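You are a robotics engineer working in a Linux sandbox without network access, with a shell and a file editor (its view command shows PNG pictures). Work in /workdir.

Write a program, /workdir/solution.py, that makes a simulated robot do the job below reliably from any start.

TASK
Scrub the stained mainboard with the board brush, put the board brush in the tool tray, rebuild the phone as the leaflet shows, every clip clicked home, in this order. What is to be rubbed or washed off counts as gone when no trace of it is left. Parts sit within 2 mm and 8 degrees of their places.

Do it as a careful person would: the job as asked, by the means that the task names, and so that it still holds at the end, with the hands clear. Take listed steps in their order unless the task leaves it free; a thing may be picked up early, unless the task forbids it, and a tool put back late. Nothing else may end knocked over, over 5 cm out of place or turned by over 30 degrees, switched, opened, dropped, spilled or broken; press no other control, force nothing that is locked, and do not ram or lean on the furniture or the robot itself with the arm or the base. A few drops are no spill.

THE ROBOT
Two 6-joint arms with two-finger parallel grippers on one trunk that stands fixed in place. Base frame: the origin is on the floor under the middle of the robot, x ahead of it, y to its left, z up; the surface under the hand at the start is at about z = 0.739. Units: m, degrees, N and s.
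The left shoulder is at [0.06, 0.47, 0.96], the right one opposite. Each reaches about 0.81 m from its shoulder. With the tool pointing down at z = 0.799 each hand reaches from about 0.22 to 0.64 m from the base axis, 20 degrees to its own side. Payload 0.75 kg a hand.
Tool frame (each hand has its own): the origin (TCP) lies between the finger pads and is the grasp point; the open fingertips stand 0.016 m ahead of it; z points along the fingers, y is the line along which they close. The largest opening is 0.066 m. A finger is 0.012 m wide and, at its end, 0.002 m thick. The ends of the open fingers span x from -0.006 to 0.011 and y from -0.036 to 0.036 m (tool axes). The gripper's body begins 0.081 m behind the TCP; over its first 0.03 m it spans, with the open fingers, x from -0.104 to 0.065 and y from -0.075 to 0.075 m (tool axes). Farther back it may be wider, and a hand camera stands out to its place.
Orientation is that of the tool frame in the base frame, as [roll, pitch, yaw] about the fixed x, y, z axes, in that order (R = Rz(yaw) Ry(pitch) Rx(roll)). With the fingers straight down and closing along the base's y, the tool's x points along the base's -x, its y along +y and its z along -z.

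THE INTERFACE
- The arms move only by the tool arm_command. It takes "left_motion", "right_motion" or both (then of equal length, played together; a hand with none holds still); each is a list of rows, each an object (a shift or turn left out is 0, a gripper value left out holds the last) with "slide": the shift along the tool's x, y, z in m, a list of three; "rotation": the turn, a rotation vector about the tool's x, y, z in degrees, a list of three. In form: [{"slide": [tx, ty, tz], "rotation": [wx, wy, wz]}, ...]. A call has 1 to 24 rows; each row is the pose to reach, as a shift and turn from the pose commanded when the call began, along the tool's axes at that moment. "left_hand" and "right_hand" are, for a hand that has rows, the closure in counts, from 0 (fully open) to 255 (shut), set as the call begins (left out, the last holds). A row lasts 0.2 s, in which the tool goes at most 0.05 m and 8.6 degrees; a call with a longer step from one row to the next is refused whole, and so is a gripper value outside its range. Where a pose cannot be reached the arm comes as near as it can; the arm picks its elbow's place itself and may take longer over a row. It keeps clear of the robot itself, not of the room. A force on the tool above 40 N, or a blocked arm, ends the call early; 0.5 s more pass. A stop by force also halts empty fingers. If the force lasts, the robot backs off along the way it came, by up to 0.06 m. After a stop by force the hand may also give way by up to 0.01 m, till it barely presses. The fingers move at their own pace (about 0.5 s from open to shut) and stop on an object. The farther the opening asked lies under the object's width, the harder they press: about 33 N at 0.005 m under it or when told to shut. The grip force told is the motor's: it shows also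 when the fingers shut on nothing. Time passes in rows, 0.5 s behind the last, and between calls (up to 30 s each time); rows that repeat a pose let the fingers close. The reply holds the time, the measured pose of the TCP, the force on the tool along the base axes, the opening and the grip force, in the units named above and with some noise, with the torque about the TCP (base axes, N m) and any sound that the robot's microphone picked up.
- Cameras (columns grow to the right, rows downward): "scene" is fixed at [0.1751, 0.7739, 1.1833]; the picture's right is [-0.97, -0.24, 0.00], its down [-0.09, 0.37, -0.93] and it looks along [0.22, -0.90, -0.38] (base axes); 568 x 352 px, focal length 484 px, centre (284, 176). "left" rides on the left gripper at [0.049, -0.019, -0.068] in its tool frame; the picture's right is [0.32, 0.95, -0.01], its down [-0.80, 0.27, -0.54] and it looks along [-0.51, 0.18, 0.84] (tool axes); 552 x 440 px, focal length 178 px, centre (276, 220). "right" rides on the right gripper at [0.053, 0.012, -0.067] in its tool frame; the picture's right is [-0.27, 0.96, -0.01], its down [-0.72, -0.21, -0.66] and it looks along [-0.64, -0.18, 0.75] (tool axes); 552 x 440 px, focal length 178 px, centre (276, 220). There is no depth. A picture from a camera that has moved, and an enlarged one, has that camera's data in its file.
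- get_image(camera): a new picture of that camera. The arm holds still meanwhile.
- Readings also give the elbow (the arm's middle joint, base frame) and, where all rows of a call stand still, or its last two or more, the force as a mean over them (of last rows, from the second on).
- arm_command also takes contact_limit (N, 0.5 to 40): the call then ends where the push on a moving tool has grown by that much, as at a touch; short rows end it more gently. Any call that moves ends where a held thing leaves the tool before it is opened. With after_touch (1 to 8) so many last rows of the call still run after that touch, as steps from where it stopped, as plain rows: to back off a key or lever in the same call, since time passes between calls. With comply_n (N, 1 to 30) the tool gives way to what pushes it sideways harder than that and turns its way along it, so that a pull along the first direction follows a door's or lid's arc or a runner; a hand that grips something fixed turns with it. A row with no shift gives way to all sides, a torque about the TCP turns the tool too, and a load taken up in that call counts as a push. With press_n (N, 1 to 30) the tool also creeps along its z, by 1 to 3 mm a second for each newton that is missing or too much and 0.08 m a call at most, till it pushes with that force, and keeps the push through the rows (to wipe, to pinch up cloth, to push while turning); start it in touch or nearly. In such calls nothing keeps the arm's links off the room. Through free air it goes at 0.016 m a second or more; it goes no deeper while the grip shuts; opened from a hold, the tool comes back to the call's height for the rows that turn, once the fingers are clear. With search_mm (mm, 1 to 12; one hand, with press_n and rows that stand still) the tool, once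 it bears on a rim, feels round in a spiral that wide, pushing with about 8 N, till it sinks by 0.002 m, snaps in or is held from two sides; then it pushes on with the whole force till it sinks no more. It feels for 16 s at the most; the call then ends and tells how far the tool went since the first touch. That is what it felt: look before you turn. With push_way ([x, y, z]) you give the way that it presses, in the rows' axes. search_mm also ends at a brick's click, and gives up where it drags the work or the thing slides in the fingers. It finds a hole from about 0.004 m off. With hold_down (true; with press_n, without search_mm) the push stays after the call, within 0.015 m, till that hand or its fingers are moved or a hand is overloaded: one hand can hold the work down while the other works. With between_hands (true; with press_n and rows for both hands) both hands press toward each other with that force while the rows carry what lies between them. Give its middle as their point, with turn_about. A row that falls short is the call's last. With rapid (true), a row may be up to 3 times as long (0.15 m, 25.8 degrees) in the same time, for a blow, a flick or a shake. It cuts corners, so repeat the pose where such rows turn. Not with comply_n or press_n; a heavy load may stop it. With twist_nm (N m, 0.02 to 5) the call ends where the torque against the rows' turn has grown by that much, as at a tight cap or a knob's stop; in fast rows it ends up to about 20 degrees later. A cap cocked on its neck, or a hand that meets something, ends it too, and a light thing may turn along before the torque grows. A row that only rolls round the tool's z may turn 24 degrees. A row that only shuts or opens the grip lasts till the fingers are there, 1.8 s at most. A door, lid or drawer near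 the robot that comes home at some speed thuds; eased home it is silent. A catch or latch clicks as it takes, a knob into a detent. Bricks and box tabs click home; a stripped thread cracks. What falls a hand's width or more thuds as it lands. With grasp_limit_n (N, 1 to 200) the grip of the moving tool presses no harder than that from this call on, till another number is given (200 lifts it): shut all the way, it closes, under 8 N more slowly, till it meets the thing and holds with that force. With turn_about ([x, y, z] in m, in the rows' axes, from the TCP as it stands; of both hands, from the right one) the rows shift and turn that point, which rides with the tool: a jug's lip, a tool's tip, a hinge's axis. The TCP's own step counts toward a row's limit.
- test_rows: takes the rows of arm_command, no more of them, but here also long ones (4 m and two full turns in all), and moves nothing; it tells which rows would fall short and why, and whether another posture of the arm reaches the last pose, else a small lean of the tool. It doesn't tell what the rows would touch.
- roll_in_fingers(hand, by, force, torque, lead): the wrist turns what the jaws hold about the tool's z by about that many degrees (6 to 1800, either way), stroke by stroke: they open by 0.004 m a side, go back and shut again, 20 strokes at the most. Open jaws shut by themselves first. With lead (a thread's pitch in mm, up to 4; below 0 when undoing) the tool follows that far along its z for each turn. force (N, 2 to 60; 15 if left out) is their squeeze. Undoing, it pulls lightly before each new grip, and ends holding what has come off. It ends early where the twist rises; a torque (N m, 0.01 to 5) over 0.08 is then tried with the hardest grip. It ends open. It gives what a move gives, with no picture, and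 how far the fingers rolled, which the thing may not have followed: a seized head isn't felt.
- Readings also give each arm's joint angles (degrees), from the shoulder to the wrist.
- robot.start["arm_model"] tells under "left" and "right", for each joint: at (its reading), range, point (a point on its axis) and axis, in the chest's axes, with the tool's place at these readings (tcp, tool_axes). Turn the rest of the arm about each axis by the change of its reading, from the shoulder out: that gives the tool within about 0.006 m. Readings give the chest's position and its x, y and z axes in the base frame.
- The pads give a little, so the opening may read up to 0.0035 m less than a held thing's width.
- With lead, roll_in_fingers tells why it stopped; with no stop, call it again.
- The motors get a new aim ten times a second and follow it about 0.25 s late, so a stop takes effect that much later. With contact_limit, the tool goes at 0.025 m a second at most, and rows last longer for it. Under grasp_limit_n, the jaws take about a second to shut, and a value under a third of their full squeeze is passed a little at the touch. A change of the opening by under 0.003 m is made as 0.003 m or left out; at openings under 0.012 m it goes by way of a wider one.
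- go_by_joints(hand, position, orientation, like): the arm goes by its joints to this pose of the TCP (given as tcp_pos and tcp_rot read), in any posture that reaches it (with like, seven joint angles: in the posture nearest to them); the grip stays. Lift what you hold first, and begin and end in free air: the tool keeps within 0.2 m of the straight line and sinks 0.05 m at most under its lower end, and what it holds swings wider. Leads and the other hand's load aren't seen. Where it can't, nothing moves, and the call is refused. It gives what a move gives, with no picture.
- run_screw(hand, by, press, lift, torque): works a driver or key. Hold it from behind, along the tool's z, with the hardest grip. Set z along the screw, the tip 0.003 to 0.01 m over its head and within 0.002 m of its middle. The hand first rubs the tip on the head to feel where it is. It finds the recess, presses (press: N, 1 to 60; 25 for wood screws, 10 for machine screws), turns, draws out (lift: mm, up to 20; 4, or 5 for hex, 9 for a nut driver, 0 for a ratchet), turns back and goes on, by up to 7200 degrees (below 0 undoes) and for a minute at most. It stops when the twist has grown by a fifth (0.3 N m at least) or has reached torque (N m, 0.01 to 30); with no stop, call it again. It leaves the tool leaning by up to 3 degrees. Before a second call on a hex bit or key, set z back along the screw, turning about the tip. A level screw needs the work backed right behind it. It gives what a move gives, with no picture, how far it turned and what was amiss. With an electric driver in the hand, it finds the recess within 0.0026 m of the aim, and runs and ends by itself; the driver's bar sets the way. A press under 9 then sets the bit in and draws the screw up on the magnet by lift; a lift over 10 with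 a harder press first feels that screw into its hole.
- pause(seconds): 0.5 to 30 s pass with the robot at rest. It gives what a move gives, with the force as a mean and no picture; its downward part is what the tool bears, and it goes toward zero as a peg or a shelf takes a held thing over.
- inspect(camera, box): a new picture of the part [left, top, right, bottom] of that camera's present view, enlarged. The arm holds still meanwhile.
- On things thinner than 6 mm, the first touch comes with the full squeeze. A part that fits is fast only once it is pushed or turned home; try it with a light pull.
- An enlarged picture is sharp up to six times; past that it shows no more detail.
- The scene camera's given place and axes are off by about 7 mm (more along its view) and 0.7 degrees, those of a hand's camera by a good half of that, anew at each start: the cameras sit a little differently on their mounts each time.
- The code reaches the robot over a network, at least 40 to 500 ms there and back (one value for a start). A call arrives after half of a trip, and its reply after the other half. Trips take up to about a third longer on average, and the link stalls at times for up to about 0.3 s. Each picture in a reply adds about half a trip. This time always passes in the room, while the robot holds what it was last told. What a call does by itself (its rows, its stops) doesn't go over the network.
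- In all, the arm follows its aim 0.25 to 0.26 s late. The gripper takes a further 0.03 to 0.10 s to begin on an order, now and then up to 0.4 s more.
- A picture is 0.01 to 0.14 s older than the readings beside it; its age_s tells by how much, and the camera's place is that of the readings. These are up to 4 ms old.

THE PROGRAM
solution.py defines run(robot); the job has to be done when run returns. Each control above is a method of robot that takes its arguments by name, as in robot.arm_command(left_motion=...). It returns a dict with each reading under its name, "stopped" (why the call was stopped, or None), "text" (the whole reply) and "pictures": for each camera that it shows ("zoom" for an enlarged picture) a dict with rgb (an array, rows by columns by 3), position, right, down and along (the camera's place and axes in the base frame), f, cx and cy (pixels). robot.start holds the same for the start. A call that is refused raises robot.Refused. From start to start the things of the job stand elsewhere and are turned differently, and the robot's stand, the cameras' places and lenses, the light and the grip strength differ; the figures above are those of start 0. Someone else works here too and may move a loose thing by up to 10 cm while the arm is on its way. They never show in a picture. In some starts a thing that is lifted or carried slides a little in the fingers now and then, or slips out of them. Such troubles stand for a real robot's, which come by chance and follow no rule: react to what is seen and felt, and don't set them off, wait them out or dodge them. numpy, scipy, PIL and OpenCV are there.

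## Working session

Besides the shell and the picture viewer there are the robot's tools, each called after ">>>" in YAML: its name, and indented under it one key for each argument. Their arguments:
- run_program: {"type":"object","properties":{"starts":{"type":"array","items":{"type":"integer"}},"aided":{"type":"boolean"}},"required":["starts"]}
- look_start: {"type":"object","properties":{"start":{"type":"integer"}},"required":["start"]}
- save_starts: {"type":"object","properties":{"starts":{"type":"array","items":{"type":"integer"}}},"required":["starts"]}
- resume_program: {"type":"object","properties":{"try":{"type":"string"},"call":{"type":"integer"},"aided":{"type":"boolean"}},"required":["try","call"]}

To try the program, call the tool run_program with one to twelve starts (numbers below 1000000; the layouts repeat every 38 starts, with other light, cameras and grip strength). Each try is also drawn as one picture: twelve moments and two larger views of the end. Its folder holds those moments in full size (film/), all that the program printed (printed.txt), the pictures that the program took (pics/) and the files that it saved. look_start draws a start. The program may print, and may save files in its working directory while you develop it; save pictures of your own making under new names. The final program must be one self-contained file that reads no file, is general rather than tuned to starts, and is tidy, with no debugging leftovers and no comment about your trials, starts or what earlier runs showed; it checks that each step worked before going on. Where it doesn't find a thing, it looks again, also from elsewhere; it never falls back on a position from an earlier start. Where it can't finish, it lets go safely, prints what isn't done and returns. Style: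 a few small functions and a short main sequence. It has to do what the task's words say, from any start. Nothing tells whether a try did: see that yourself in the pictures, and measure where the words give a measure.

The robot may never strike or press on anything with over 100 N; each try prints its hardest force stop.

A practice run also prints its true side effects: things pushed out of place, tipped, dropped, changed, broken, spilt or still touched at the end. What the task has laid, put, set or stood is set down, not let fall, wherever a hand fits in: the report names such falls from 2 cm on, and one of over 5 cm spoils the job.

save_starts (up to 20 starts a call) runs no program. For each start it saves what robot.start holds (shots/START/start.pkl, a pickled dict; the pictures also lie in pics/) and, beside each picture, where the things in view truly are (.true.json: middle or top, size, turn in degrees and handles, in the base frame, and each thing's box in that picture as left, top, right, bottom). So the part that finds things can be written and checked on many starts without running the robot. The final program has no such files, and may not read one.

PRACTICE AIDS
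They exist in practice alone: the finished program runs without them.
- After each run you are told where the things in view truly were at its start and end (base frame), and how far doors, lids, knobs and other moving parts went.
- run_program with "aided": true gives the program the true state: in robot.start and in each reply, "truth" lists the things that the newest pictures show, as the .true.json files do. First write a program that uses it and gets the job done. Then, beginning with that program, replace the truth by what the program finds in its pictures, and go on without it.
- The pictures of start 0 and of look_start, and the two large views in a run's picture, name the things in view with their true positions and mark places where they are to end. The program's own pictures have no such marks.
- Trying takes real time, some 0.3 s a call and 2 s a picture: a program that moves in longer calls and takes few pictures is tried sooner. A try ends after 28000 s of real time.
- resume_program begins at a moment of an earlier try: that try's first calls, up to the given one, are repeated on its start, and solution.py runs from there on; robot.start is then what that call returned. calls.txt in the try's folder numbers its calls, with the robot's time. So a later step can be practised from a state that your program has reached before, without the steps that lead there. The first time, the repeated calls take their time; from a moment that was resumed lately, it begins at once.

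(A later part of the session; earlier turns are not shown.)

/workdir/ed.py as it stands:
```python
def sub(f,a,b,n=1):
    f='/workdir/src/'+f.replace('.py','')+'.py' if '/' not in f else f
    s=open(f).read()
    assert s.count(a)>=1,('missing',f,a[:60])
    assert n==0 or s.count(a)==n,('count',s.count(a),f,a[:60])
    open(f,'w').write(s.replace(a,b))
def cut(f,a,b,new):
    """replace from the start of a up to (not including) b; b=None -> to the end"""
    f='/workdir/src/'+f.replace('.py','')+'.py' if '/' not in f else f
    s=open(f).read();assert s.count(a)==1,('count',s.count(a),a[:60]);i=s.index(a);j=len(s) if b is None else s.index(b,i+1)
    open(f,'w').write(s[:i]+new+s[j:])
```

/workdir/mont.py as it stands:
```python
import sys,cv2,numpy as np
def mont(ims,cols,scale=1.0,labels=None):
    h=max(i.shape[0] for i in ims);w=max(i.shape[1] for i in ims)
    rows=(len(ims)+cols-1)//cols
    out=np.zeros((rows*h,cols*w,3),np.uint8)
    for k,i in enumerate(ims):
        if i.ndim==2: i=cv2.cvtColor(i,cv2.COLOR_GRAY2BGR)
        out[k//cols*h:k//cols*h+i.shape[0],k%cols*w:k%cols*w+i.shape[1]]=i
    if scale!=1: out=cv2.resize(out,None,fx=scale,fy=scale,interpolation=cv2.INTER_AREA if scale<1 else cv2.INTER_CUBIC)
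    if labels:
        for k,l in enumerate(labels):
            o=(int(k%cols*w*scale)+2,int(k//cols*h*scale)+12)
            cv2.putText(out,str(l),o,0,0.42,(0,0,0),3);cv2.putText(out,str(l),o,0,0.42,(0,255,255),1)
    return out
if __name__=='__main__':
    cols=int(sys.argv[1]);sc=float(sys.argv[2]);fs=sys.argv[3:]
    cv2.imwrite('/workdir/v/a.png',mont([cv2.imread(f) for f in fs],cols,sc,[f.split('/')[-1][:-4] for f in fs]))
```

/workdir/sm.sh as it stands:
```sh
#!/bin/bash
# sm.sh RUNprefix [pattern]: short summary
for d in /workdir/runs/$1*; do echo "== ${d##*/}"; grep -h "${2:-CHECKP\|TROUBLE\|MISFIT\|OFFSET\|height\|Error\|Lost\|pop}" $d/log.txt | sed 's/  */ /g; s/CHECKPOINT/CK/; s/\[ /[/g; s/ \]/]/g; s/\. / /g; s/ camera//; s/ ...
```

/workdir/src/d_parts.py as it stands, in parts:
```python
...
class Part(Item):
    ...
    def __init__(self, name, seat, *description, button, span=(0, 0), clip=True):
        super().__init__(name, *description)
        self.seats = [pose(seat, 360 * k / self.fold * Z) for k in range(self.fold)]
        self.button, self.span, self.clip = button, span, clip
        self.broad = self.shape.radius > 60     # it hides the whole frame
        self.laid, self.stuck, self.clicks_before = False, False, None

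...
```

```bash
cd /workdir && cat src/h_bench.py
```

```text
# --------------------------------------------------------------- the bench

ROUGHLY = 21     # how far off a scan may place a thing
Finding = namedtuple("Finding", "score pose roll sights")


class Scan:
    """A sharp picture of a square of the table from high above, kept to be searched."""

    def __init__(self, arm, aim, height=290, turn=0):
        aim, self.half = np.r_[aim[:2], arm.belief.table + POST], 0.43 * (height + 85)
        travel(arm, overlook(arm, aim, height, turn), opening=66)
        self.plane = pose(aim - self.half / 5 * unit(arm.tool[:3, 0] * [1, 1, 0]))
        arm.snap()
        for corner in box(self.half, self.half):
            arm.snap(apply(self.plane, [*corner, 0]), 1.3 * self.half)
        self.view, eye = arm.sight()[0].flattened(inv(arm.eye) @ self.plane, self.half + 35, 0.7)
        self.eye = arm.eye @ eye
        self.spots = self.survey(1.6).spots(8)
        DEBUG.scan(self, arm)

    def survey(self, cell, spot=None):
        plane, half = (inv(self.eye) @ self.plane, self.half + 30 * cell) if spot is None else (spot, 16)
        return Survey(self.view, plane, half, cell, TRAY_WHITE)

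    def find(self, thing):
        """Where a thing may lie, as (likeness, pose)."""
        shape, lies = thing.shape, thing.lies(1.6)
        if shape.radius < 12:
            found = [max((self.survey(0.7, spot).find(shape, yaws, 1, attitude)[0] for attitude, yaws in lies[:2]), key=first)
                     for spot in self.spots]
        else:
            found = self.survey(np.clip(shape.radius / 30, 1.2, 2)).find(shape, lies[0][1], 2)
        return [(likeness, self.eye @ T) for likeness, T in found]


class Watch:
    """A sight of the table all along the way of a carry, to tell by later where a thing has got to."""

    def __init__(self, item, carry):
        self.item, self.arm, self.origin = item, carry.arm, item.middle
        self.ends = np.array([item.middle, apply(carry.end, TIP)])
        self.ends[:, 2] = carry.arm.belief.table + POST
        self.before = self.look()

    def look(self):
        arm, middle, way = self.arm, self.ends.mean(0), self.ends[1] - self.ends[0]
        travel(arm, overlook(arm, middle, 260, wrap(heading(middle - SHOULDER[arm.side]) + 90 - heading(way), 180)), opening=66)
        arm.snap()
        for point in np.linspace(*self.ends, 1 + round(norm(way) / 150)):
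            arm.snap(point, 280)
        return arm.sight()

    def changes(self):
        """Points at which something has come or gone, the thing's old place last."""
        radius, after = self.item.shape.radius, self.look()
        DEBUG.watch(self, after)
        points = changes(self.before, after, pose(self.ends.mean(0)), np.ptp(self.ends, axis=0).max() / 2 + 160, radius)
        return sorted(points[:4], key=lambda point: norm((point - self.origin)[:2]) < 3 + radius / 2)


def candidates(scans, thing, passed):
    """Points where the scans suggest a thing, the likeliest first, but none near the points passed."""
    points = []
    for likeness, T in sorted((found for scan in scans for found in scan.find(thing)), key=first, reverse=True):
        if all(norm((T[:3, 3] - point)[:2]) > 12 for point in points + passed):
            points.append(apply(T, thing.shape.face * Z))
    return points


class Bench:
    """The two arms and what they know of the things before them."""

    def __init__(self, robot):
        self.belief = Belief(739)
        self.arms, self.arm = [Arm(robot, self.belief, side) for side in ("left", "right")], None
        self.phone, self.parts = Thing("phone frame", Shape(JIG_TOP + FRAME)), phone_parts()
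        self.brush = Item("board brush", 1, HEAD_GRIP, 11, 5)
        self.brush.roughness = np.array([1.5, 0.7, 1.5, 8, 1, 0.7])
        self.brush.sides = {roll: Shape(prisms) for roll, prisms in BRUSH_SIDES.items()}
        self.fitted, self.scans, self.emptied, self.room, self.watch = list(FRAME), [], [], None, None

    @property
    def clicks(self):
        return sum(arm.clicks for arm in self.arms)

    def use(self, arm):
        """Make this the working arm, and take the other one out of its way."""
        if arm is not self.arm:
            if self.arm:
                self.arm.go(aloft(self.arm, self.arm.tool), in_reach(self.arm, aloft(self.arm, self.arm.tool, 130), 60))
            self.arm = None
            for each in sorted(self.arms, key=lambda a: a is arm):
                each.swing(hand_pose([330, (0.6 if each is arm else 0.85) * SHOULDER[each.side][1], 930], 0))
            self.arm = arm
        return arm

    def arm_for(self, point):
        spans = [norm((point - SHOULDER[arm.side])[:2]) for arm in self.arms]
        return self.use(self.arm if self.arm and spans[self.arms.index(self.arm)] < 640 else self.arms[np.argmin(spans)])

    def find_phone(self, arm):
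        for aim in ((440, -50), (420, -250), (420, 150)):
            for likeness, T in Scan(arm, aim).find(self.phone):
                DEBUG.say("phone?", likeness, as_vector(T))
                self.belief.put(self.phone, raised(T, self.belief.table + JIG - T[2, 3]), [30, 30, 0, .02, .02, 5])
                travel(arm, overlook(arm, T[:3, 3], 160))
                if look(arm, self.phone, least=0.55, within=40, yaws=np.add.outer([0, 180], [-6, -3, 0, 3, 6]).ravel()):
                    return
        raise Trouble("the phone frame is not to be seen")

    def view_fingers(self, arm):
        """Learn where the camera sits from its view of the fingers."""
        good = 0
        for x, share in ((330, 0.32), (380, 0.6), (350, 0.1)):
            travel(arm, overlook(arm, np.r_[x, share * SHOULDER[arm.side][1], self.belief.table], 90))
            for opening in (33.13, 66, 8.02):
                arm.grip(opening)
                arm.fingers.shape = Fingers(opening - 0.1)
                for side in (-1, 1) if opening > 30 else (0,):
                    arm.snap(apply(arm.tool, TIP + [0, side * opening / 2, -5]), 45)
                good += arm.see(arm.fingers, 0.65) > 0
            if good > 1:
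                return
        raise Trouble(f"the {arm.side} camera does not make out the fingers")

    def calibrate(self, arm):
        """Learn the errors of an arm's joints from views of the phone."""
        self.view_fingers(arm)
        good = 0
        for distance, turn, lean in 2 * [(120, 0, 10), (85, 70, 0), (65, -60, 15), (55, 0, 35), (60, 0, -10)]:
            travel(arm, overlook(arm, self.phone.pose[:3, 3], distance if good else 120, turn, lean), opening=66)
            for x in (-45, 45):
                arm.snap(apply(self.phone.pose, x * X), 120)
            good += arm.see(self.phone, 0.55, within=40) > 0
            if good == 5:
                return
        raise Trouble(f"the {arm.side} camera does not make out the phone frame")

    def survey(self, turn=0):
        """Scans of the whole bench."""
        scans = []
        for arm in sorted(self.arms, key=lambda a: a is not self.arm):
            inner, outer = self.phone.pose[1, 3] + ([130, 380] if arm.side == "left" else [-110, -290])
            for aim in ((290, inner), (460, inner), (630, inner), (610, outer), (440, outer), (270, outer)):
                scans.append(Scan(self.use(arm), aim, turn=turn))
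        return scans

    def get_bearings(self):
        for arm in self.arms:
            self.belief.loosen(arm.slot, self.belief.ARM_DOUBT)
        self.find_phone(self.use(self.arms[1]))
        for arm in self.arms[::-1]:
            self.calibrate(self.use(arm))
            arm.fence = self.phone.pose[1, 3] - 420
            DEBUG.say("cal", self.belief.state[arm.slot], self.belief.table, as_vector(self.phone.pose))
        self.scans = self.survey()
        self.stops(self.brush)

    # finding things

    def surface(self, points):
        """How high over the table the jig, or what is in the phone, comes up under these points."""
        points, shape = apply(inv(self.phone.pose), points), self.phone.shape
        return (JIG + shape.tops[shape.label(points)].clip(0)) * (abs(points[..., :2]) < [97, 55]).all(-1)

    def unlikely(self, hull, doubt):
        """What speaks against a thing at these points: that it would stick in what is under it, or float over that."""
        surface = self.surface(hull)
        gap = np.percentile(hull[:, 2] - self.belief.table - surface, 10)
        return 0.06 * max(0, -gap - doubt, gap - doubt - (2 if surface.all() else JIG))

    def landing(self, eye, point):
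        """Where a small thing that an eye sees in line with a point lies: on the jig, or else down by the trays."""
        high, low = (eye + (point - eye) * (self.belief.table + height - eye[2]) / (point - eye)[2]
                     for height in (JIG + 7, TRAY + 2))
        return high if self.surface(high) else low

    def leads(self, item):
        """Where to look for an item: lists of points, the score that it takes there, and how far off they may be."""
        if item.pose is None:
            yield candidates(self.scans, item, self.emptied)[:5], 1.1, ROUGHLY
        else:
            last = np.r_[item.middle[:2], max(item.middle[2], self.belief.table + self.surface(item.middle) + 2)]
            yield [last], 1.1, 20
            if self.watch and self.watch.item is item:
                self.use(self.watch.arm)
                item.traces += [self.landing(self.arm.eye[:3, 3], point) for point in self.watch.changes()]
                self.watch = None
            yield item.traces, 0.8, 5 + item.shape.radius / 3
            for turn in (0, 70):
                yield candidates([Scan(self.arm_for(last), last, 240, turn)], item, [])[:3], 1.1, ROUGHLY
            yield [last], 0.85, 20
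        item.loose = True
        for turn in (25, -25):
            yield candidates(self.survey(turn), item, [])[:7], 1.05, ROUGHLY

    def sights(self, item, point, height, turn=0):
        """Two sights of a point, from either side."""
        arm, sights = self.arm_for(point), []
        for side in (-17, 17):
            travel(arm, viewpoint(arm, overlook(arm, point, height, turn), point, side), opening=66)
            arm.snap(point, 2 * item.shape.radius + 65)
            sights.append(arm.sight())
        return sights

    def make_out(self, item, sights, point, within):
        """The best fit of an item near a point, on whichever side it may lie."""
        doubt, findings = norm(sights[0][1][:3, 3] - point) / 45, []
        for roll in item.sides if item.loose else [0]:
            item.shape = item.sides[roll]
            findings.append(Finding(*recognise(item, sights, point, within, lambda hull: self.unlikely(hull, doubt)), roll, sights))
        return max(findings, key=first)

    def inspect(self, item, point, within):
        """Look closely for an item near a point: first from high up if that is a rough one, and all round if in doubt."""
        height = 45 + item.shape.radius
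        if within == ROUGHLY:
            found = self.make_out(item, self.sights(item, point, 280), point, within)
            DEBUG.inspected(self, item, point, 280, found)
            if found.score < 0.8:
                return found._replace(score=0)
            point = apply(found.pose, item.shape.face * Z)
        found = self.make_out(item, self.sights(item, point, height), point, within)
        DEBUG.inspected(self, item, point, height, found)
        if item.shape.radius < SHORT and 0.6 < found.score < 1.3 + 0.15 * (tilt(found.pose) > 20):
            found = self.make_out(item, found.sights + self.sights(item, point, height, 100), point, within)
            DEBUG.inspected(self, item, point, height, found)
            doubtful = item.small and within > 12 and found.score > 0.85
            rivals = [part for part in self.parts if doubtful and part.small and part is not item]
            if any(self.make_out(rival, found.sights, found.pose[:3, 3], 3).score > found.score for rival in rivals):
                DEBUG.say("RIVAL")
                return found._replace(score=0)
        letdowns = sum(norm(found.pose[:2, 3] - place) < 5 for place in item.sightings)
        return found._replace(score=found.score - 0.1 * min(letdowns, 2))

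    def locate(self, item):
        """Find an item and measure how it lies."""
        for points, least, within in self.leads(item):
            best = Finding(0, None, 0, [])
            for point in points:
                if best.score < least + 0.2 and min(norm((point - shoulder)[:2]) for shoulder in SHOULDER.values()) < 770:
                    best = max(best, self.inspect(item, point, within), key=first)
            if best.score > least:
                T, item.roll, item.shape = best.pose, best.roll, item.sides[best.roll]
                slope = min(np.ptp(apply(T, item.shape.corners())[:, 2]) - 1, T[2, 3] - self.belief.table)
                flat = tilt(T) < 20 and slope < item.shape.radius / 20
                self.belief.put(item, level(T) if flat else T, [1.5, 1.5, 1.5, *[0.2 if flat else 3] * 2, 2])
                item.clutter = Clutter(item, best.sights)
                self.emptied.append(item.middle)
                return
        raise Lost(f"the {item.name} is nowhere to be seen")

    def find_tool_tray(self):
        """The pose of the floor of the long green tray, and its length and width."""
        for shift in ((-170, -170), (-170, -270), (-170, -50), (-70, -170), (-170, 150), (0, -300)):
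            aim = np.maximum(self.phone.pose[:3, 3] + [*shift, 0], [280, -np.inf, 0])
            scan = Scan(self.arm_for(aim), aim, 330, heading(aim - SHOULDER[self.arm.side]))
            red, green, blue = cv2.split(np.log(scan.survey(1).image))
            mask = cv2.morphologyEx(np.uint8((green > red + 0.3) & (green > blue + 0.15)), cv2.MORPH_OPEN, np.ones((3, 3)))
            for contour in cv2.findContours(mask, cv2.RETR_EXTERNAL, cv2.CHAIN_APPROX_SIMPLE)[0]:
                centre, size, yaw = cv2.minAreaRect(contour)
                if 195 < max(size) < 280 and 45 < min(size) < 90:
                    centre = apply(scan.plane, [*np.subtract(centre, len(mask) / 2), TRAY - POST])
                    DEBUG.say("tray", centre, np.round(size), round(yaw), )
                    return pose(centre, (yaw + 90 * (size[1] > size[0])) * Z), np.array([max(size), min(size)])
        raise Lost("the tool tray is nowhere to be seen")

    def stops(self, item):
        """Level poses of an item on bare table, which is told by the colour around the jig."""
        if not self.arm.load:
            aim = self.phone.pose[:3, 3] * [0.75, 0.4, 0]
            scan = Scan(self.arm, aim, 330, heading(aim - SHOULDER[self.arm.side]))
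            survey = scan.survey(3)
            hue = np.log(cv2.GaussianBlur(survey.image, (0, 0), 0.7)) @ [[1, 0, 0], [-1, 1, 0.25], [0, -1, 0]]
            self.grid = np.diag([1 / 3, 1 / 3, 1, 1]) @ pose(np.full(3, 1.5 * len(hue))) @ inv(scan.plane)
            rim = self.cells(apply(self.phone.pose, np.c_[disc(2) * [135, 95], np.zeros(32)]), hue)
            bare = norm(hue - np.median(hue[rim][survey.shown[rim]], 0), axis=2) < 0.13
            bare = np.uint8(bare & survey.shown & ((features(survey.image)[..., 2:] ** 2).sum(2) < 0.3))
            if item.pose is not None and apply(item.pose, item.shape.corners())[:, 2].max() < self.belief.table + 3:
                own = apply(item.pose, item.shape.corners() + 11 * np.sign(item.shape.corners()))
                cv2.fillPoly(bare, [np.int32(apply(self.grid, own)[:, :2])], 1)
            self.room = 3 * np.subtract(*(cv2.distanceTransform(mask, cv2.DIST_L2, 3) for mask in (bare, 1 - bare)))
            DEBUG.room(survey.image, self.room)
        random, corners = np.random.default_rng(len(self.emptied)), item.shape.corners()
        spots = random.uniform([230, -260, self.belief.table], [self.phone.pose[0, 3] + 30, 260, self.belief.table], (4000, 3))
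        spots = spots[np.argsort(-self.room[self.cells(spots, self.room)].clip(0, 30), kind="stable")[:400]]
        places = np.array([pose(spot, yaw * Z) for spot in spots for yaw in np.arange(random.uniform(0, 15), 360 / item.fold, 15)])
        outline = np.concatenate([np.linspace(corners, np.roll(corners, k, 0), 10) for k in (1, 2)]).reshape(-1, 3)
        room = self.room[self.cells(spread(places, outline), self.room)].min(1)
        return random.permutation(places[room >= min(14, np.sort(room)[-60 - 60 * item.stops_made:][0])])[:240]

    def cells(self, points, image):
        cells = apply(self.grid, points).astype(int).clip(0, len(image) - 1)
        return cells[..., 1], cells[..., 0]
```

```bash
cd /workdir && cat src/i_job.py x10.py x_common.py
```

```text
# ----------------------------------------------------------------- the job

TRIES = 8
MISHAPS = Trouble, ValueError, IndexError, cv2.error     # the last three come of pictures that show too little


def take(bench, item, goals):
    """Get an item that has been located into a hand that can bring it to one of the goals. Gives that carry."""
    for _ in range(10):
        item.sightings.append(item.pose[:2, 3])
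        carry, direct = plan_leg(bench, item, goals)
        if carry.arm is None:
            raise Trouble(f"no arm can carry the {item.name} to its place")
        DEBUG.say("plan", item.name, carry.arm.side, "direct" if direct else "STOP", np.round(hand_angles(carry.start)),
                  np.round(hand_angles(carry.end)), carry.width, "cost %.1f" % carry.cost)
        bench.use(carry.arm)
        bench.watch = Watch(item, carry)
        if pick(item, carry) and direct:
            check_load(carry.arm)
            return carry
        if direct:
            raise Trouble(f"the {item.name} sits askew in the fingers")
        set_down(carry.arm, carry.end, bench.belief.table)
        bench.locate(item)
    raise Trouble(f"the {item.name} does not come to lie the right way")


def recover(bench):
    """After a step that failed: get the working hand empty and into free air."""
    arm = bench.arm
    if arm is None:
        return
    item = arm.load
    if item and arm.opening > 2 and "left the tool" not in str(arm.reply["stopped"]):
        item.laid = False
        arm.rise(8)
        arm.swing(in_reach(arm, aloft(arm, arm.tool), 30))
        ends = bench.stops(item) @ inv(level(item.place)) @ arm.tool
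        cost = effort(bench, ends)[bench.arms.index(arm)]
        for k in np.argsort(cost)[:np.isfinite(cost).sum()]:
            if route(arm, arm.tool, aloft(arm, ends[k])):
                return set_down(arm, ends[k], bench.belief.table)
    if item:
        arm.load = None
        bench.belief.put(item, raised(item.place, bench.belief.table + TRAY - item.foot), np.full(6, 10))
    arm.grip(min(66, arm.opening + 6))
    arm.rise(max(10, bench.belief.table + 60 - arm.tip[2]), pace=8)
    arm.swing(in_reach(arm, raised(arm.tool, 10), 30))


def persist(bench, step, *arguments):
    """Try a step till it works."""
    for attempt in range(TRIES):
        try:
            if attempt:
                recover(bench)
            return step(bench, *arguments)
        except MISHAPS as trouble:
            DEBUG.trouble(trouble)
            if attempt == TRIES - 1:
                raise


def stains(arm, board, T):
    """Look at the board past the brush from two sides. Gives the points of it that are brown."""
    points = []
    for side in (-30, 30):
        travel(arm, viewpoint(arm, T, apply(board.pose, BOARD_MIDDLE), side))
        if look(arm, board, within=8, hiding=[arm.load]):
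            image, shown = top_view(arm.view, inv(arm.eye) @ board.pose @ pose(2.5 * Z), 33, 0.5)
            red, green, blue = cv2.split(np.log(image))
            grid = np.dstack(np.meshgrid(*2 * [np.arange(-33, 33, 0.5)]))
            open_board = np.all([board.shape.label(grid + shift) == 1 for shift in disc(3)[::4]], 0)
            brown = shown & open_board & (green > blue + 0.3) & (abs(red - green - 0.17) < 0.22)
            points.append(grid[cv2.blur(np.float32(brown), (5, 5)) > 0.5])
    DEBUG.say("stains", [len(p) for p in points])
    if not points:
        raise Trouble(f"the {board.name} is not where it was")
    return np.concatenate(points)


def scrub(bench, board):
    """Brush the board till no stain shows, and lay the brush back."""
    brush = bench.brush
    bench.locate(board)
    middle = apply(board.pose, BOARD_MIDDLE)
    yaw = heading(min((middle - shoulder for shoulder in SHOULDER.values()), key=norm))
    bench.locate(brush)
    carry = take(bench, brush, [pose(middle, yaw * Z) @ inv(BRISTLES)])
    stains(carry.arm, board, carry.end)
    spot, width = BOARD_MIDDLE, 26
    for _ in range(4):
        rub(carry.arm, pose(apply(board.pose, spot), yaw * Z), width)
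        left = stains(carry.arm, board, carry.end)
        if not len(left):
            return set_down(carry.arm, carry.start, bench.belief.table)
        spot, width = np.r_[left.mean(0), spot[2]], 14
    raise Trouble(f"the stain does not come off the {board.name}")


def stow(bench, brush):
    """Put the brush in the tool tray."""
    brush.grips, brush.waist = HANDLE_GRIPS, 8
    tray, _ = bench.find_tool_tray()
    bench.locate(brush)
    carry = take(bench, brush, [tray @ pose(y * Y, yaw * Z) for y in (-5, 0, 5) for yaw in (0, 180)])
    set_down(carry.arm, carry.end, tray[2, 3])
    tray, size = bench.find_tool_tray()
    bench.locate(brush)
    if (abs(apply(inv(tray) @ brush.pose, brush.shape.corners())) > [*size / 2, 8]).any():
        raise Trouble(f"the {brush.name} does not lie in the tool tray")


def lay_finger_on(bench, part):
    """Touch a part in the phone. Gives how much higher it feels than it will be when it is home."""
    arm, T, opening = plan_touch(bench, part)
    aim = tied(T, bench.phone)
    examine(bench.use(arm), bench.phone, T, [part], spare=2)
    height = touch(arm, aim(), opening)
    DEBUG.say("touch", arm.side, arm.tip - apply(aim(), TIP), "height %.2f" % height)
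    return height


def settle(bench, part):
    """Slide a part that lies about its seat into it and press it, till it looks right and has clicked or lies low."""
    radius, pressed, slips = part.shape.radius, False, 0
    for attempt in range(9):
        clicked = part.clip and bench.clicks > part.clicks_before
        if clicked and not part.thin:
            return
        error = misfit(bench.arm, bench.phone, part)
        if error is None or slips == 2:
            part.laid = clicked
            raise Trouble(f"the {part.name} is not at its seat")
        askew = max(norm(error[:2]) / 1.15, norm(error[3:5]) / (2 + 60 / radius), abs(error[5]) / 4)
        if clicked and askew < 1.5 + 0.1 * attempt:
            return
        if askew > 3 + radius / 8:
            break
        height = lay_finger_on(bench, part)
        arm, home = bench.arm, not part.clip and max(askew, height / (0.45 + radius / 100)) < 1 + attempt / 12
        if height < -1.5:
            home, slips = False, slips + 1
        elif not home and (askew > 1 or pressed and (norm(error[:2]) > 0.5 or not part.clip)):
            way = part.pose[:3, :2] @ (np.radians([error[4], -error[3]]) * radius / 2 - error[:2])
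            arm.drag(unit(way * [1, 1, 0]) * (norm(error[:2]) + (0 if part.thin and part.clip else 0.7)), -error[5])
            pressed = False
        elif not home:
            press(arm, 30 if part.clip else 20 if part.small else 10)
            pressed = True
        arm.rise(12, pace=5)
        if home:
            return
    part.stuck = not (part.clip and bench.clicks > part.clicks_before)
    raise Trouble(f"the {part.name} does not go home")


def install(bench, part):
    """Put a part in the phone. One that lies about its seat already is only taken out if it is stuck there."""
    phone = bench.phone
    phone.shape = Shape(JIG_TOP * part.broad + bench.fitted)
    if part.clicks_before is None:
        part.clicks_before = bench.clicks
    if not part.laid:
        bench.locate(part)
    if part.stuck or not part.laid:
        part.laid = part.stuck = False
        carry = take(bench, part, [phone.pose @ seat for seat in part.seats])
        lay_in(carry.arm, phone, part.seats[carry.goal])
    settle(bench, part)
    part.loose = False
    bench.fitted += moved(part.shape.prisms, part.nearest_seat(inv(phone.pose) @ part.pose))


def steps(bench):
    """The job, as what each step is called, its function and what that is about."""
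    board = next(part for part in bench.parts if "mainboard" in part.name)
    return ([("looking over the bench", Bench.get_bearings), (f"scrubbing the {board.name}", scrub, board),
             (f"putting away the {bench.brush.name}", stow, bench.brush)]
            + [(f"fitting the {part.name}", install, part) for part in bench.parts])


def run(robot):
    bench = Bench(robot)
    to_do = steps(bench)
    try:
        while to_do:
            persist(bench, *to_do[0][1:])
            to_do.pop(0)
        print("The job is done.")
    except (Lost, *MISHAPS) as mishap:
        print(f"Giving up, as {mishap}. Not done: {', '.join(step[0] for step in to_do)}.")
    with suppress(*MISHAPS):
        persist(bench, recover)
        bench.use(None)

import traceback,glob
def resumed(robot):
    """the checkpoint whose arms stand like the robot's now"""
    for f in sorted(glob.glob('/workdir/runs/%s/ck*.pkl'%RES)):
        if f.endswith('ck%d.pkl'%CALL): return DEBUG.restore(robot,f)
def refresh(b):
    b.belief.lasting=[0,*b.arms[0].slot,*b.arms[1].slot]
    new=phone_parts()
    for p,n in zip(b.parts,new):
        for k,v in n.__dict__.items():
            if k not in ('pose','hand','slot','clutter','misses'): setattr(p,k,v)
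def main(robot):
    if robot.start['time_s']>1: b,k0=resumed(robot);refresh(b)
    else: b,k0=Bench(robot),0;b.get_bearings()
    steps=[(scrub,b.parts[5]),(stow,b.brush)]+[(install,p) for p in b.parts]
    for k,(f,p) in list(enumerate(steps))[k0:]:
        DEBUG.checkpoint((b,k),'%d %s cpu %d'%(k,p.name,time.process_time()))
        if k>LAST: return
        try: persist(b,f,p)
        except (Lost,*MISHAPS) as e: say("FAILED",p.name,e);recover(b)
    b.use(None);DEBUG.checkpoint((b,99),'end')
    for p in b.parts: say('END',p.name,*DEBUG.rel(p.name),'want',p.seats[0][:3,3])
def run(robot):
    try: main(DEBUG.wrap(robot))
    except Exception: say(traceback.format_exc()[-900:])

say=DEBUG.say
def tpose(n):
    t=DEBUG.truth[n];return pose(np.r_[t['centre'][:2],t['foot_top_z'][0]]*1000,t['yaw']*Z)
def rel(n):
    t=DEBUG.truth[n];return np.round(as_vector(inv(tpose('phone frame'))@tpose(n))[[0,1,2,5]],1),'tilt',t['tilt'],'h',round(1000*(t['foot_top_z'][1]-t['foot_top_z'][0]))
```

```bash
cd /workdir && for s in 154 158 159; do tail -n 22 runs/042_start$s/log.txt; done; ls runs/042_start154
```

```text
[316 406s]   fit 40 pic 150 r board brush held q 0.59 s 2.1 [ 1.8  -1.78 -1.39 -9.93  2.17  0.91] sd [ 2.5   1.39  2.3  12.04  2.24  2.31]
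[317 408s] rose 20.6
[319 408s]   load 0.59 0.72
[319 408s]   fit 41 pic 151 r board brush held q 0.73 s 2.1 [-4.61  3.78 -2.89 11.2  -1.54 -0.39] sd [ 3.57  3.15  3.58 15.62 12.08  4.12]
[323 419s]   steer 2 from [ 0.04 -0.14 -2.09  0.06 -0.15  0.02] to [-0.56  0.13 -0.26  0.16 -0.01  0.07] q [ 38.  11. 142.  -7.  32. -30.]
[333 427s] tray [ 241.51 -350.91  746.36] [215.  66.] 72
[339 436s] INSPECT 42 board brush h134 score 1.49 like 2 [ 246.4 -349.7    3.9] off 2 tilt 1 yaw -108 true [ 244. -352.] 0 -108.0
[339 436s] CHECKPOINT 2 selfie camera cpu 63
[339 436s] Traceback (most recent call last):
  File "solution.py", line 2389, in run
    try: main(DEBUG.wrap(robot))
         ~~~~^^^^^^^^^^^^^^^^^^^
  File "solution.py", line 2384, in main
    try: persist(b,f,p)
         ~~~~~~~^^^^^^^
  File "solution.py", line 2045, in persist
    return step(bench, *arguments)
  File "solution.py", line 2149, in install
    phone.shape = Shape(JIG_TOP * part.broad + bench.fitted)
                        ~~~~~~~~^~~~~~~~~~~~
TypeError: can't multiply sequence by non-int of type 'numpy.bool'

[330 480s] SHUT board brush 10.0 of 12.0
[331 480s]   fit 41 pic 149 r board brush held q 0.57 s 1.8 [ 1.16 -2.24  0.92 -7.22 -0.5   0.35] sd [ 2.55  1.39  2.28 12.04  2.24  2.31]
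[332 482s] rose 22.3
[334 482s]   load 0.57 0.58
[334 482s]   fit 42 pic 150 r board brush held q 0.57 s 0.8 [ 1.01 -0.53  0.28 -3.    0.14 -0.09] sd [ 2.02  0.95  1.91 10.01  1.43  0.98]
[337 492s]   steer 1 from [ 2.33 -0.58 -1.64 -0.01 -0.27 -0.01] to [ 1.6   1.13 -0.78  0.52 -0.04 -0.3 ] q [ 33.  29. 111.  34.  35. -91.]
[388 543s] FAILED board brush the tool tray is nowhere to be seen
[391 549s] CHECKPOINT 2 selfie camera cpu 59
[391 549s] Traceback (most recent call last):
  File "solution.py", line 2389, in run
    try: main(DEBUG.wrap(robot))
         ~~~~^^^^^^^^^^^^^^^^^^^
  File "solution.py", line 2384, in main
    try: persist(b,f,p)
         ~~~~~~~^^^^^^^
  File "solution.py", line 2045, in persist
    return step(bench, *arguments)
  File "solution.py", line 2149, in install
    phone.shape = Shape(JIG_TOP * part.broad + bench.fitted)
                        ~~~~~~~~^~~~~~~~~~~~
TypeError: can't multiply sequence by non-int of type 'numpy.bool'

[427 587s]   fit 54 pic 192 r board brush held q 0.71 s 2.2 [-1.35  2.08 -3.12  6.71 -0.86 -0.01] sd [ 2.5   1.39  2.3  12.04  2.24  2.31]
[428 589s] rose 18.2
[430 589s]   load 0.72 0.72
[430 589s]   fit 55 pic 193 r board brush held q 0.72 s 1.0 [-0.86  0.13 -0.3   2.7   1.1   0.27] sd [ 1.94  0.94  1.94 10.01  1.47  0.98]
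[432 593s]   steer 1 from [ 2.47  0.74 -1.23  0.09  0.06  0.17] to [ 0.6   0.54 -0.52 -0.03  0.59  0.26] q [ 49.  19. 126.   2.  34. -25.]
[442 602s] tray [ 277.48 -239.17  751.13] [220.  58.] 76
[448 612s] INSPECT 56 board brush h134 score 1.51 like 2 [ 271.6 -240.     3.6] off 1 tilt 2 yaw -105 true [ 273. -239.] 0 -104.0
[448 612s] CHECKPOINT 2 selfie camera cpu 83
[448 612s] Traceback (most recent call last):
  File "solution.py", line 2389, in run
    try: main(DEBUG.wrap(robot))
         ~~~~^^^^^^^^^^^^^^^^^^^
  File "solution.py", line 2384, in main
    try: persist(b,f,p)
         ~~~~~~~^^^^^^^
  File "solution.py", line 2045, in persist
    return step(bench, *arguments)
  File "solution.py", line 2149, in install
    phone.shape = Shape(JIG_TOP * part.broad + bench.fitted)
                        ~~~~~~~~^~~~~~~~~~~~
TypeError: can't multiply sequence by non-int of type 'numpy.bool'

calls.txt
ck181.pkl
ck274.pkl
ck339.pkl
film
film.png
log.txt
log00000.pkl
pics
printed.txt
room181.png
solution.py
```

```bash
cd /workdir && sed -n 218,250p src/e_arm.py
```

```text
            if "out of reach" in self.reply["text"]:
                self.swing(pose([2, 0, 2]) @ self.tool)

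    def bearing(self, q, force):
        """The command under which the joints stay at these angles while the fingertips bear down with a force."""
        return self.lead(q, np.sign(force) * np.eye(6)[1], -force * Z)

    def grip(self, opening, rows=3, force=0, **options):
        self.send([self.command if self.steady and not force else self.bearing(self.q, force)] * rows, opening, **options)

    def go(self, *goals, pace=30, force=0, **options):
        """Move the tool in straight lines through these poses, easing out of the first and into the last."""
        poses = [self.tool]
        for start, goal in zip([self.tool, *goals], goals):
            n = rows_between(start, goal, pace, 6.5)
            poses += [between(start, goal, step / n) for step in range(1, n + 1)]
        poses[1:1] = [between(*poses[:2], 0.3)]
        poses[-1:-1] = [between(*poses[-2:], 0.65)]
        path = [self.joints_for(T) for T in poses[1:]]
        ways = np.tanh(np.diff([self.q, *path], axis=0) / self.CREEP)
        self.send([self.lead(q, way, -force * Z) for q, way in zip(path, ways)], **options)

    def rise(self, height, pace=6):
        self.go(raised(self.tool, height), pace=pace)

    def adjust(self, step):
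        """Make one small step of the joints, and learn their trim and friction from the miss."""
        before, way = self.q, np.tanh(step / self.CREEP)
        command = self.lead(before + step, way)
        if abs(command - self.command)[:3].max() < 0.15 and not step[1]:
            # The motors ignore a command that barely changes, so vary the shoulder's within its dead band.
            command[1] += np.copysign(0.2, command[1] - self.command[1])
        self.send([command])
```

```bash
cd /workdir && python3 - <<'E'
from ed import *
sub('d_parts',"self.broad = self.shape.radius > 60 ","self.broad = bool(self.shape.radius > 60) ")
E
grep -h "^\[.*\] tray" runs/042_start*/log.txt; W=95 ./sm.sh 042 "TROUBLE|FAILED|stains"; grep -n "scan\|SCAN" runs/042_start158/log.txt | tail; cat src/z_debug.py
```

```text
[284 363s] tray [ 241.93 -349.97  746.36] [217.  66.] 72
[333 427s] tray [ 241.51 -350.91  746.36] [215.  66.] 72
[293 423s] tray [ 365.83 -142.24  742.62] [ 67. 219.] 9
[268 362s] tray [ 276.88 -238.75  751.13] [220.  58.] 76
[320 434s] tray [ 299.9  -250.75  751.13] [224.  53.] 63
[336 458s] tray [ 276.1  -240.07  751.13] [217.  58.] 77
[381 517s] tray [ 299.93 -251.15  751.13] [224.  51.] 63
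[397 541s] tray [ 276.85 -239.26  751.13] [220.  58.] 76
[442 602s] tray [ 277.48 -239.17  751.13] [220.  58.] 76
[291 386s] tray [ 317.58 -170.02  751.64] [ 64. 246.] 4
[340 449s] tray [ 317.71 -169.89  751.64] [ 64. 246.] 4
[317 533s] tray [ 346.51 -235.71  750.73] [ 69. 220.] 14
[367 611s] tray [ 346.48 -235.83  750.73] [ 68. 220.] 14
[326 438s] tray [ 401.38 -206.02  742.9 ] [242.  60.] 76
[379 505s] tray [ 401.72 -206.32  742.9 ] [242.  60.] 76
[311 419s] tray [ 361.3  -184.11  748.96] [ 65. 238.] 9
[355 480s] tray [ 361.25 -183.98  748.96] [ 65. 238.] 9
[294 439s] tray [ 382.14 -139.38  748.59] [ 67. 239.] 3
[351 518s] tray [ 382.03 -139.63  748.59] [ 67. 238.] 3
[331 482s] tray [ 384.89 -153.75  741.35] [ 72. 247.] 7
[378 541s] tray [ 384.57 -153.72  741.35] [ 72. 247.] 7
[415 648s] tray [ 223.42 -281.73  740.26] [238.  64.] 85
[462 711s] tray [ 223.25 -281.6   740.26] [237.  64.] 85
[270 402s] tray [ 325.13 -203.74  749.33] [ 64. 226.] 5
[322 478s] tray [ 324.85 -204.04  749.33] [ 64. 225.] 5
[288 415s] tray [ 391.65 -266.69  739.23] [242.  68.] 89
[336 481s] tray [ 392.04 -266.38  739.23] [242.  68.] 89
== 042_start154
== 042_start158
== 042_start159
== 042_start160
== 042_start161
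== 042_start164
== 042_start167
== 042_start168
== 042_start171
== 042_start178
== 042_start180
== 042_start181


import pickle, time, re, os
np.set_printoptions(precision=2, suppress=True, linewidth=200)


def draw_fit(view, shape, T, T0=None, size=300, label=''):
    P = shape.edges(inv(T)[:3, 3])[0]
    C = apply(T, P); P = P[view.clear(C)]; C = apply(T, P)
    best = None
    for f, c, im in view.pictures:
        u = C[:, :2] / C[:, 2:] * f + c
        ok = ((u > 0) & (u < im.shape[1::-1])).all(1)
        if best is None or ok.sum() * f > best[0]: best = (ok.sum() * f, f, c, im, u[ok])
    _, f, c, im, u = best
    lo, hi = (u.min(0), u.max(0)) if len(u) else (np.zeros(2), np.array(im.shape[1::-1]))
    w = min(max((hi - lo).max() * 1.15 + 40, 60), 552); k = size / w; o = (lo + hi) / 2 - w / 2
    out = cv2.warpAffine(np.uint8(255 * ((im[..., ::-1] - 12).clip(0, 255) / 255) ** .75), np.c_[np.eye(2) * k, -o * k], (size, size), flags=cv2.INTER_CUBIC)
    for TT, col, st in ((T0, (0, 0, 255), 4), (T, (0, 255, 0), 1)):
        if TT is None: continue
        C = apply(TT, P[::st])
        for x, y in np.round((C[:, :2] / C[:, 2:] * f + c - o) * k).astype(int):
            if 0 <= x < size and 0 <= y < size: out[y, x] = col
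    cv2.putText(out, label, (2, 11), 0, .38, (0, 0, 0), 3); cv2.putText(out, label, (2, 11), 0, .38, (0, 255, 255), 1)
    return out


class DEBUG:
    n = 0; npic = 0; calls = 0; log = None; txt = None

    @classmethod
    def keep(c, *a):
        if c.log is None or c.log.tell() > 3.5e7: c.log = open('log%05d.pkl' % c.npic, 'wb')
        pickle.dump(a, c.log); c.log.flush()

    @classmethod
    def say(c, *a):
        if c.txt is None: c.txt = open('log.txt', 'w')
        print('[%d %ds]' % (c.calls, getattr(c, 'time', 0)), *a, file=c.txt, flush=True)

    @classmethod
    def trouble(c, t):
        import traceback
        c.say('TROUBLE', t if isinstance(t, Trouble) else traceback.format_exc()[-700:])

    @classmethod
    def picture(c, arm, p):
        c.npic += 1
        arm.view.ids = getattr(arm.view, 'ids', []) + [c.npic]
        c.keep('pic', c.npic, p['f'], p['cx'], p['cy'], cv2.imencode('.jpg', p['rgb'][..., ::-1], [cv2.IMWRITE_JPEG_QUALITY, 95])[1], arm.side, arm.q, arm.eye, arm.mount, arm.opening, arm.belief.table, arm.belief.state[arm.slot])

    @classmethod
    def fit(c, arm, view, thing, T, S, move, quality, surprise):
        c.n += 1
        c.say('  fit', c.n, 'pic', c.npic, arm.side[0], thing.name, 'held' if thing.hand else '', 'q %.2f s %.1f' % (quality, surprise), move, 'sd', np.sqrt(np.diag(S)))
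        im = draw_fit(view, thing.shape, T @ nudge(move), T, label='%d %s q%.2f s%.1f' % (c.n, thing.name, quality, surprise))
        c.keep('fit', c.n, thing.name, view.ids, view.screens, T, S, move, quality, surprise, cv2.imencode('.png', im)[1], arm.side, arm.q, bool(thing.hand))

    @classmethod
    def guess(c, thing, likeness, qualities, T):
        c.guesses = getattr(c, 'guesses', [])[-20:] + [(round(float(likeness), 2), np.array(qualities), round(tilt(T)), T[:3, 3])]

    @classmethod
    def scan(c, scan, arm):
        c.keep('scan', c.calls, arm.view.ids, arm.view.screens, arm.eye, scan.plane, scan.half)

    @classmethod
    def room(c, image, room):
        im = np.uint8((image[..., ::-1] - 12).clip(0, 255)); im[room <= 0, 1] //= 2; im[room > 25, 0] = 255
        cv2.imwrite('room%d.png' % c.calls, im.transpose(1, 0, 2)[::-1, ::-1])

    @classmethod
    def watch(c, w, after):
        t = c.truth.get(w.item.name)
        c.keep('watch', c.calls, w.item.name, [(v.ids, v.screens, e) for v, e in (w.before, after)], w.ends, w.origin, t)

    @classmethod
    def changes(c, then, now, change, merit, peaks):
        im = [np.uint8((np.exp(a[..., ::-1]) - 12).clip(0, 255)) for a in (then, now)] + [np.uint8(np.dstack([(change * 500).clip(0, 255)] * 3))]
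        order = peaks[np.argsort(-merit[tuple(peaks.T)])][:5]
        for k, (y, x) in enumerate(order): cv2.putText(im[2], '%d %.2f' % (k, merit[y, x]), (int(x) + 8, int(y)), 0, .45, (0, 255, 255))
        cv2.imwrite('change%d.png' % c.calls, np.hstack(im)); c.say('CHANGES', merit[tuple(order.T)] * 100)

    @classmethod
    def tpose(c, n):
        t = c.truth[n]; return pose(np.r_[t['centre'][:2], t['foot_top_z'][0]] * 1000, t['yaw'] * Z)

    @classmethod
    def rel(c, n):
        if n not in c.truth: return ()
        return np.round(as_vector(inv(c.tpose('phone frame')) @ c.tpose(n))[[0, 1, 2, 5]], 1), 'tilt', c.truth[n]['tilt']

    @classmethod
    def inspected(c, bench, item, point, height, found):
        c.n += 1; t = c.truth.get(item.name); score, T, roll, sights = found; item.shape = item.sides[roll]
        c.say('INSPECT', c.n, item.name + (' roll %d' % roll if roll else ''), 'h%d' % height, 'score %.2f' % score, 'like', len(sights), np.round(T[:3, 3] - bench.belief.table * Z, 1), 'off %.0f' % norm((T[:3, 3] - point)[:2]), 'tilt %.0f yaw %.0f' % (tilt(T), heading(T[:, 0])),
              *(('true', np.round(np.array(t['centre'][:2]) * 1000), t['tilt'], t['yaw']) if t else ()))
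        im = [draw_fit(v, item.shape, inv(e) @ T, None, 150, '%d %s %.2f' % (c.n, item.name[:12], score)) for v, e in sights]
        im += [0 * im[0]] * (4 - len(im)); im = np.vstack([np.hstack(im[:2]), np.hstack(im[2:])])
        c.keep('fit', c.n, item.name, [v.ids for v, e in sights], [v.screens for v, e in sights], [e for v, e in sights], point, T, score, 0, cv2.imencode('.png', im)[1], bench.arm.side, bench.arm.q, 'inspect', t, c.truth.get('phone frame'), bench.phone.pose, bench.belief.table)

    @classmethod
    def misfit(c, arm, part, seat, sights, quality, T, colour=0):
        c.n += 1
        c.say('MISFIT', c.n, part.name, 'q %.2f c %.2f' % (quality, colour), np.round(as_vector(inv(pose(seat[:3, 3])) @ T @ inv(seat) @ pose(seat[:3, 3])), 1), *c.rel(part.name))
        im = [draw_fit(v, part.shape, inv(e) @ T, inv(e) @ seat, 150, '%d %s %.2f' % (c.n, part.name[:12], quality)) for v, e in sights]
        im = np.vstack([np.hstack(im[:2]), np.hstack([im[2], 0 * im[2]])])
        c.keep('fit', c.n, part.name, [v.ids for v, e in sights], [v.screens for v, e in sights], [e for v, e in sights], seat, T, quality, 0, cv2.imencode('.png', im)[1], arm.side, arm.q, 'misfit')

    @classmethod
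    def move(c, arm):
        r = arm.reply
        c.keep('move', c.calls, arm.side, arm.command, arm.q, arm.force, arm.tool, r['time_s'], r[arm.side + '_moment'], arm.opening, arm.squeeze); c.time = r['time_s']
        extra = [l for l in r['text'].split('\n') if not re.match(r'(time_s|left_|right_|chest|stops so far|left joints allow|right joints allow)', l) and l.strip()]
        if r['stopped'] or extra: c.say('  TEXT', extra)

    @classmethod
    def steer(c, arm, attempt, miss, n):
        if attempt == 0: c.trail = []
        u = spin(heading(arm.tip - SHOULDER[arm.side]) * Z)[:3, :3]
        e = np.r_[miss[:3 * n].reshape(-1, 3).mean(0) @ u, miss[3 * n:] @ u]
        c.trail.append((e, arm.q.copy(), arm.command.copy()))

    @classmethod
    def steered(c, arm):
        c.keep('steer', c.calls, c.trail)
        c.say('  steer', len(c.trail) - 1, 'from', c.trail[0][0], 'to', c.trail[-1][0], 'q', np.round(arm.q))

    @classmethod
    def wrap(c, robot):
        class W:
            start = robot.start; Refused = robot.Refused
            def __getattr__(s, name):
                def f(**k):
                    if getattr(c, 'time', 0) > getattr(c, 'cap', 4800): raise KeyError('TIME CAP')
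                    r = getattr(robot, name)(**k); c.calls += 1
                    if 'truth' in r: c.truth.update({t['name']: t for t in r['truth']})
                    return r
                return f
        c.truth = {t['name']: t for t in robot.start.get('truth', [])}
        return W()

    @classmethod
    def checkpoint(c, state, label):
        def enc(o, seen):
            if type(o).__name__ == 'W': return ('robot',)
            if isinstance(o, Shape): return ('shape', o.prisms)
            if isinstance(o, View): return ('view', [(f, m, np.float16(i)) for f, m, i in o.pictures if f > 5000 and label[0] == "0"])
            if isinstance(o, (list, tuple)): return ('list' if isinstance(o, list) else 'tuple', [enc(x, seen) for x in o])
            if isinstance(o, dict): return ('dict', [(enc(k, seen), enc(x, seen)) for k, x in o.items() if k not in ('pictures', 'truth')])
            if type(o).__name__ in globals() and hasattr(o, '__dict__'):
                if id(o) in seen: return ('ref', id(o))
                seen.add(id(o)); return ('obj', id(o), type(o).__name__, enc(o.__dict__, seen))
            return ('val', o)
        pickle.dump((enc(state, set()), c.calls, c.n, c.npic, c.truth), open('ck%d.pkl' % c.calls, 'wb'))
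        c.say('CHECKPOINT', label)

    @classmethod
    def restore(c, robot, path):
        objs = {}
        def dec(e):
            k = e[0]
            if k == 'robot': return robot
            if k == 'shape': return Shape(e[1])
            if k == 'view':
                v = View(); v.pictures = [(f, m, np.float32(i)) for f, m, i in (e[1] if len(e) > 1 else [])]; return v
            if k in ('list', 'tuple'): return (list if k == 'list' else tuple)([dec(x) for x in e[1]])
            if k == 'dict': return {dec(a): dec(b) for a, b in e[1]}
            if k == 'ref': return objs[e[1]]
            if k == 'obj':
                o = objs[e[1]] = object.__new__(globals()[e[2]]); o.__dict__.update(dec(e[3])); return o
            return e[1]
        e, c.calls, c.n, c.npic, c.truth = pickle.load(open(path, 'rb'))
        return dec(e)
```

```bash
cd /workdir && cat sm.sh; grep -E "TROUBLE|FAILED|stains" runs/042_start*/log.txt | cut -c10-150; cat lg.py | head -60
```

```text
#!/bin/bash
# sm.sh RUNprefix [pattern]: short summary
for d in /workdir/runs/$1*; do echo "== ${d##*/}"; grep -h "${2:-CHECKP\|TROUBLE\|MISFIT\|OFFSET\|height\|Error\|Lost\|pop}" $d/log.txt | sed 's/  */ /g; s/CHECKPOINT/CK/; s/\[ /[/g; s/ \]/]/g; s/\. / /g; s/ camera//; s/stained //' | cut -c1-${W:-130}; done
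start154/log.txt:[245 276s] stains [1472, 1597]
start154/log.txt:[269 343s] stains [0, 0]
start158/log.txt:[253 331s] stains [1202, 1422]
start158/log.txt:[277 400s] stains [0, 0]
start158/log.txt:[388 543s] FAILED board brush the tool tray is nowhere to be seen
start159/log.txt:[228 273s] stains [1425, 1523]
start159/log.txt:[251 340s] stains [0, 0]
start159/log.txt:[326 444s] TROUBLE the board brush does not lie in the tool tray
start159/log.txt:[387 527s] TROUBLE the board brush does not lie in the tool tray
start160/log.txt:[231 251s] stains [1435, 1484]
start160/log.txt:[255 317s] stains [204, 173]
start160/log.txt:[275 366s] stains [0, 0]
start161/log.txt:[236 331s] stains [1589, 1619]
start161/log.txt:[260 403s] stains [345, 413]
start161/log.txt:[280 456s] stains [4, 5]
start161/log.txt:[301 510s] stains [0, 0]
start164/log.txt:[265 302s] stains [1554, 1643]
start164/log.txt:[290 369s] stains [27, 69]
start164/log.txt:[310 417s] stains [0, 0]
start167/log.txt:[268 327s] stains [1528, 1531]
start167/log.txt:[293 396s] stains [0, 0]
start168/log.txt:[234 295s] stains [1487, 1571]
start168/log.txt:[258 364s] stains [17, 19]
start168/log.txt:[278 416s] stains [0, 0]
start171/log.txt:[232 252s] stains [1554, 1577]
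start171/log.txt:[256 318s] stains [276, 264]
start171/log.txt:[276 366s] stains [8, 43]
start171/log.txt:[296 414s] stains [0, 16]
start171/log.txt:[316 462s] stains [0, 0]
start178/log.txt:[235 267s] stains [1432, 1474]
start178/log.txt:[259 335s] stains [0, 6]
start178/log.txt:[279 383s] stains [0, 54]
start178/log.txt:[299 432s] stains [0, 57]
start178/log.txt:[319 481s] stains [0, 9]
start178/log.txt:[319 481s] TROUBLE the stain does not come off the stained mainboard
start178/log.txt:[375 560s] stains [0, 0]
start178/log.txt:[399 628s] stains [0, 0]
start180/log.txt:[230 306s] stains [1047, 1220]
start180/log.txt:[254 378s] stains [0, 0]
start181/log.txt:[228 275s] stains [1149, 1412]
start181/log.txt:[252 344s] stains [0, 113]
start181/log.txt:[272 394s] stains [0, 0]
"""python3 lg.py RUN fits a b | pics a b | pic list"""
import sys,pickle,glob,cv2,numpy as np
from mont import mont
def rundir(r): return sorted(glob.glob('/workdir/runs/'+(r if '_' in r else '%03d_*'%int(r))))[0]
def load(r):
    L=[]
    for n in sorted(glob.glob(rundir(r)+'/log*.pkl')):
        f=open(n,'rb')
        try:
            while 1: L.append(pickle.load(f))
        except Exception: pass
    return L
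def ids(a):
    o=[]
    for s in a.split(','):
        p=list(map(int,s.split('-')));o+=range(p[0],p[-1]+1)
    return o
if __name__=='__main__':
    L=load(sys.argv[1]);I=ids(sys.argv[3]);sc=float(sys.argv[4]) if len(sys.argv)>4 else 1
    if sys.argv[2]=='fits':
        ims=[cv2.imdecode(l[10],1) for l in L if l[0]=='fit' and l[1] in I];out=mont(ims,min(len(ims),int(1600/300/sc)),sc)
    else:
        P=[l for l in L if l[0]=='pic' and l[1] in I];out=mont([np.uint8(255*(cv2.imdecode(l[5],1)/255)**.8) for l in P],min(len(P),int(1700/552/sc)),sc,[l[1] for l in P])
    cv2.imwrite('/workdir/v/a.png',out)
```

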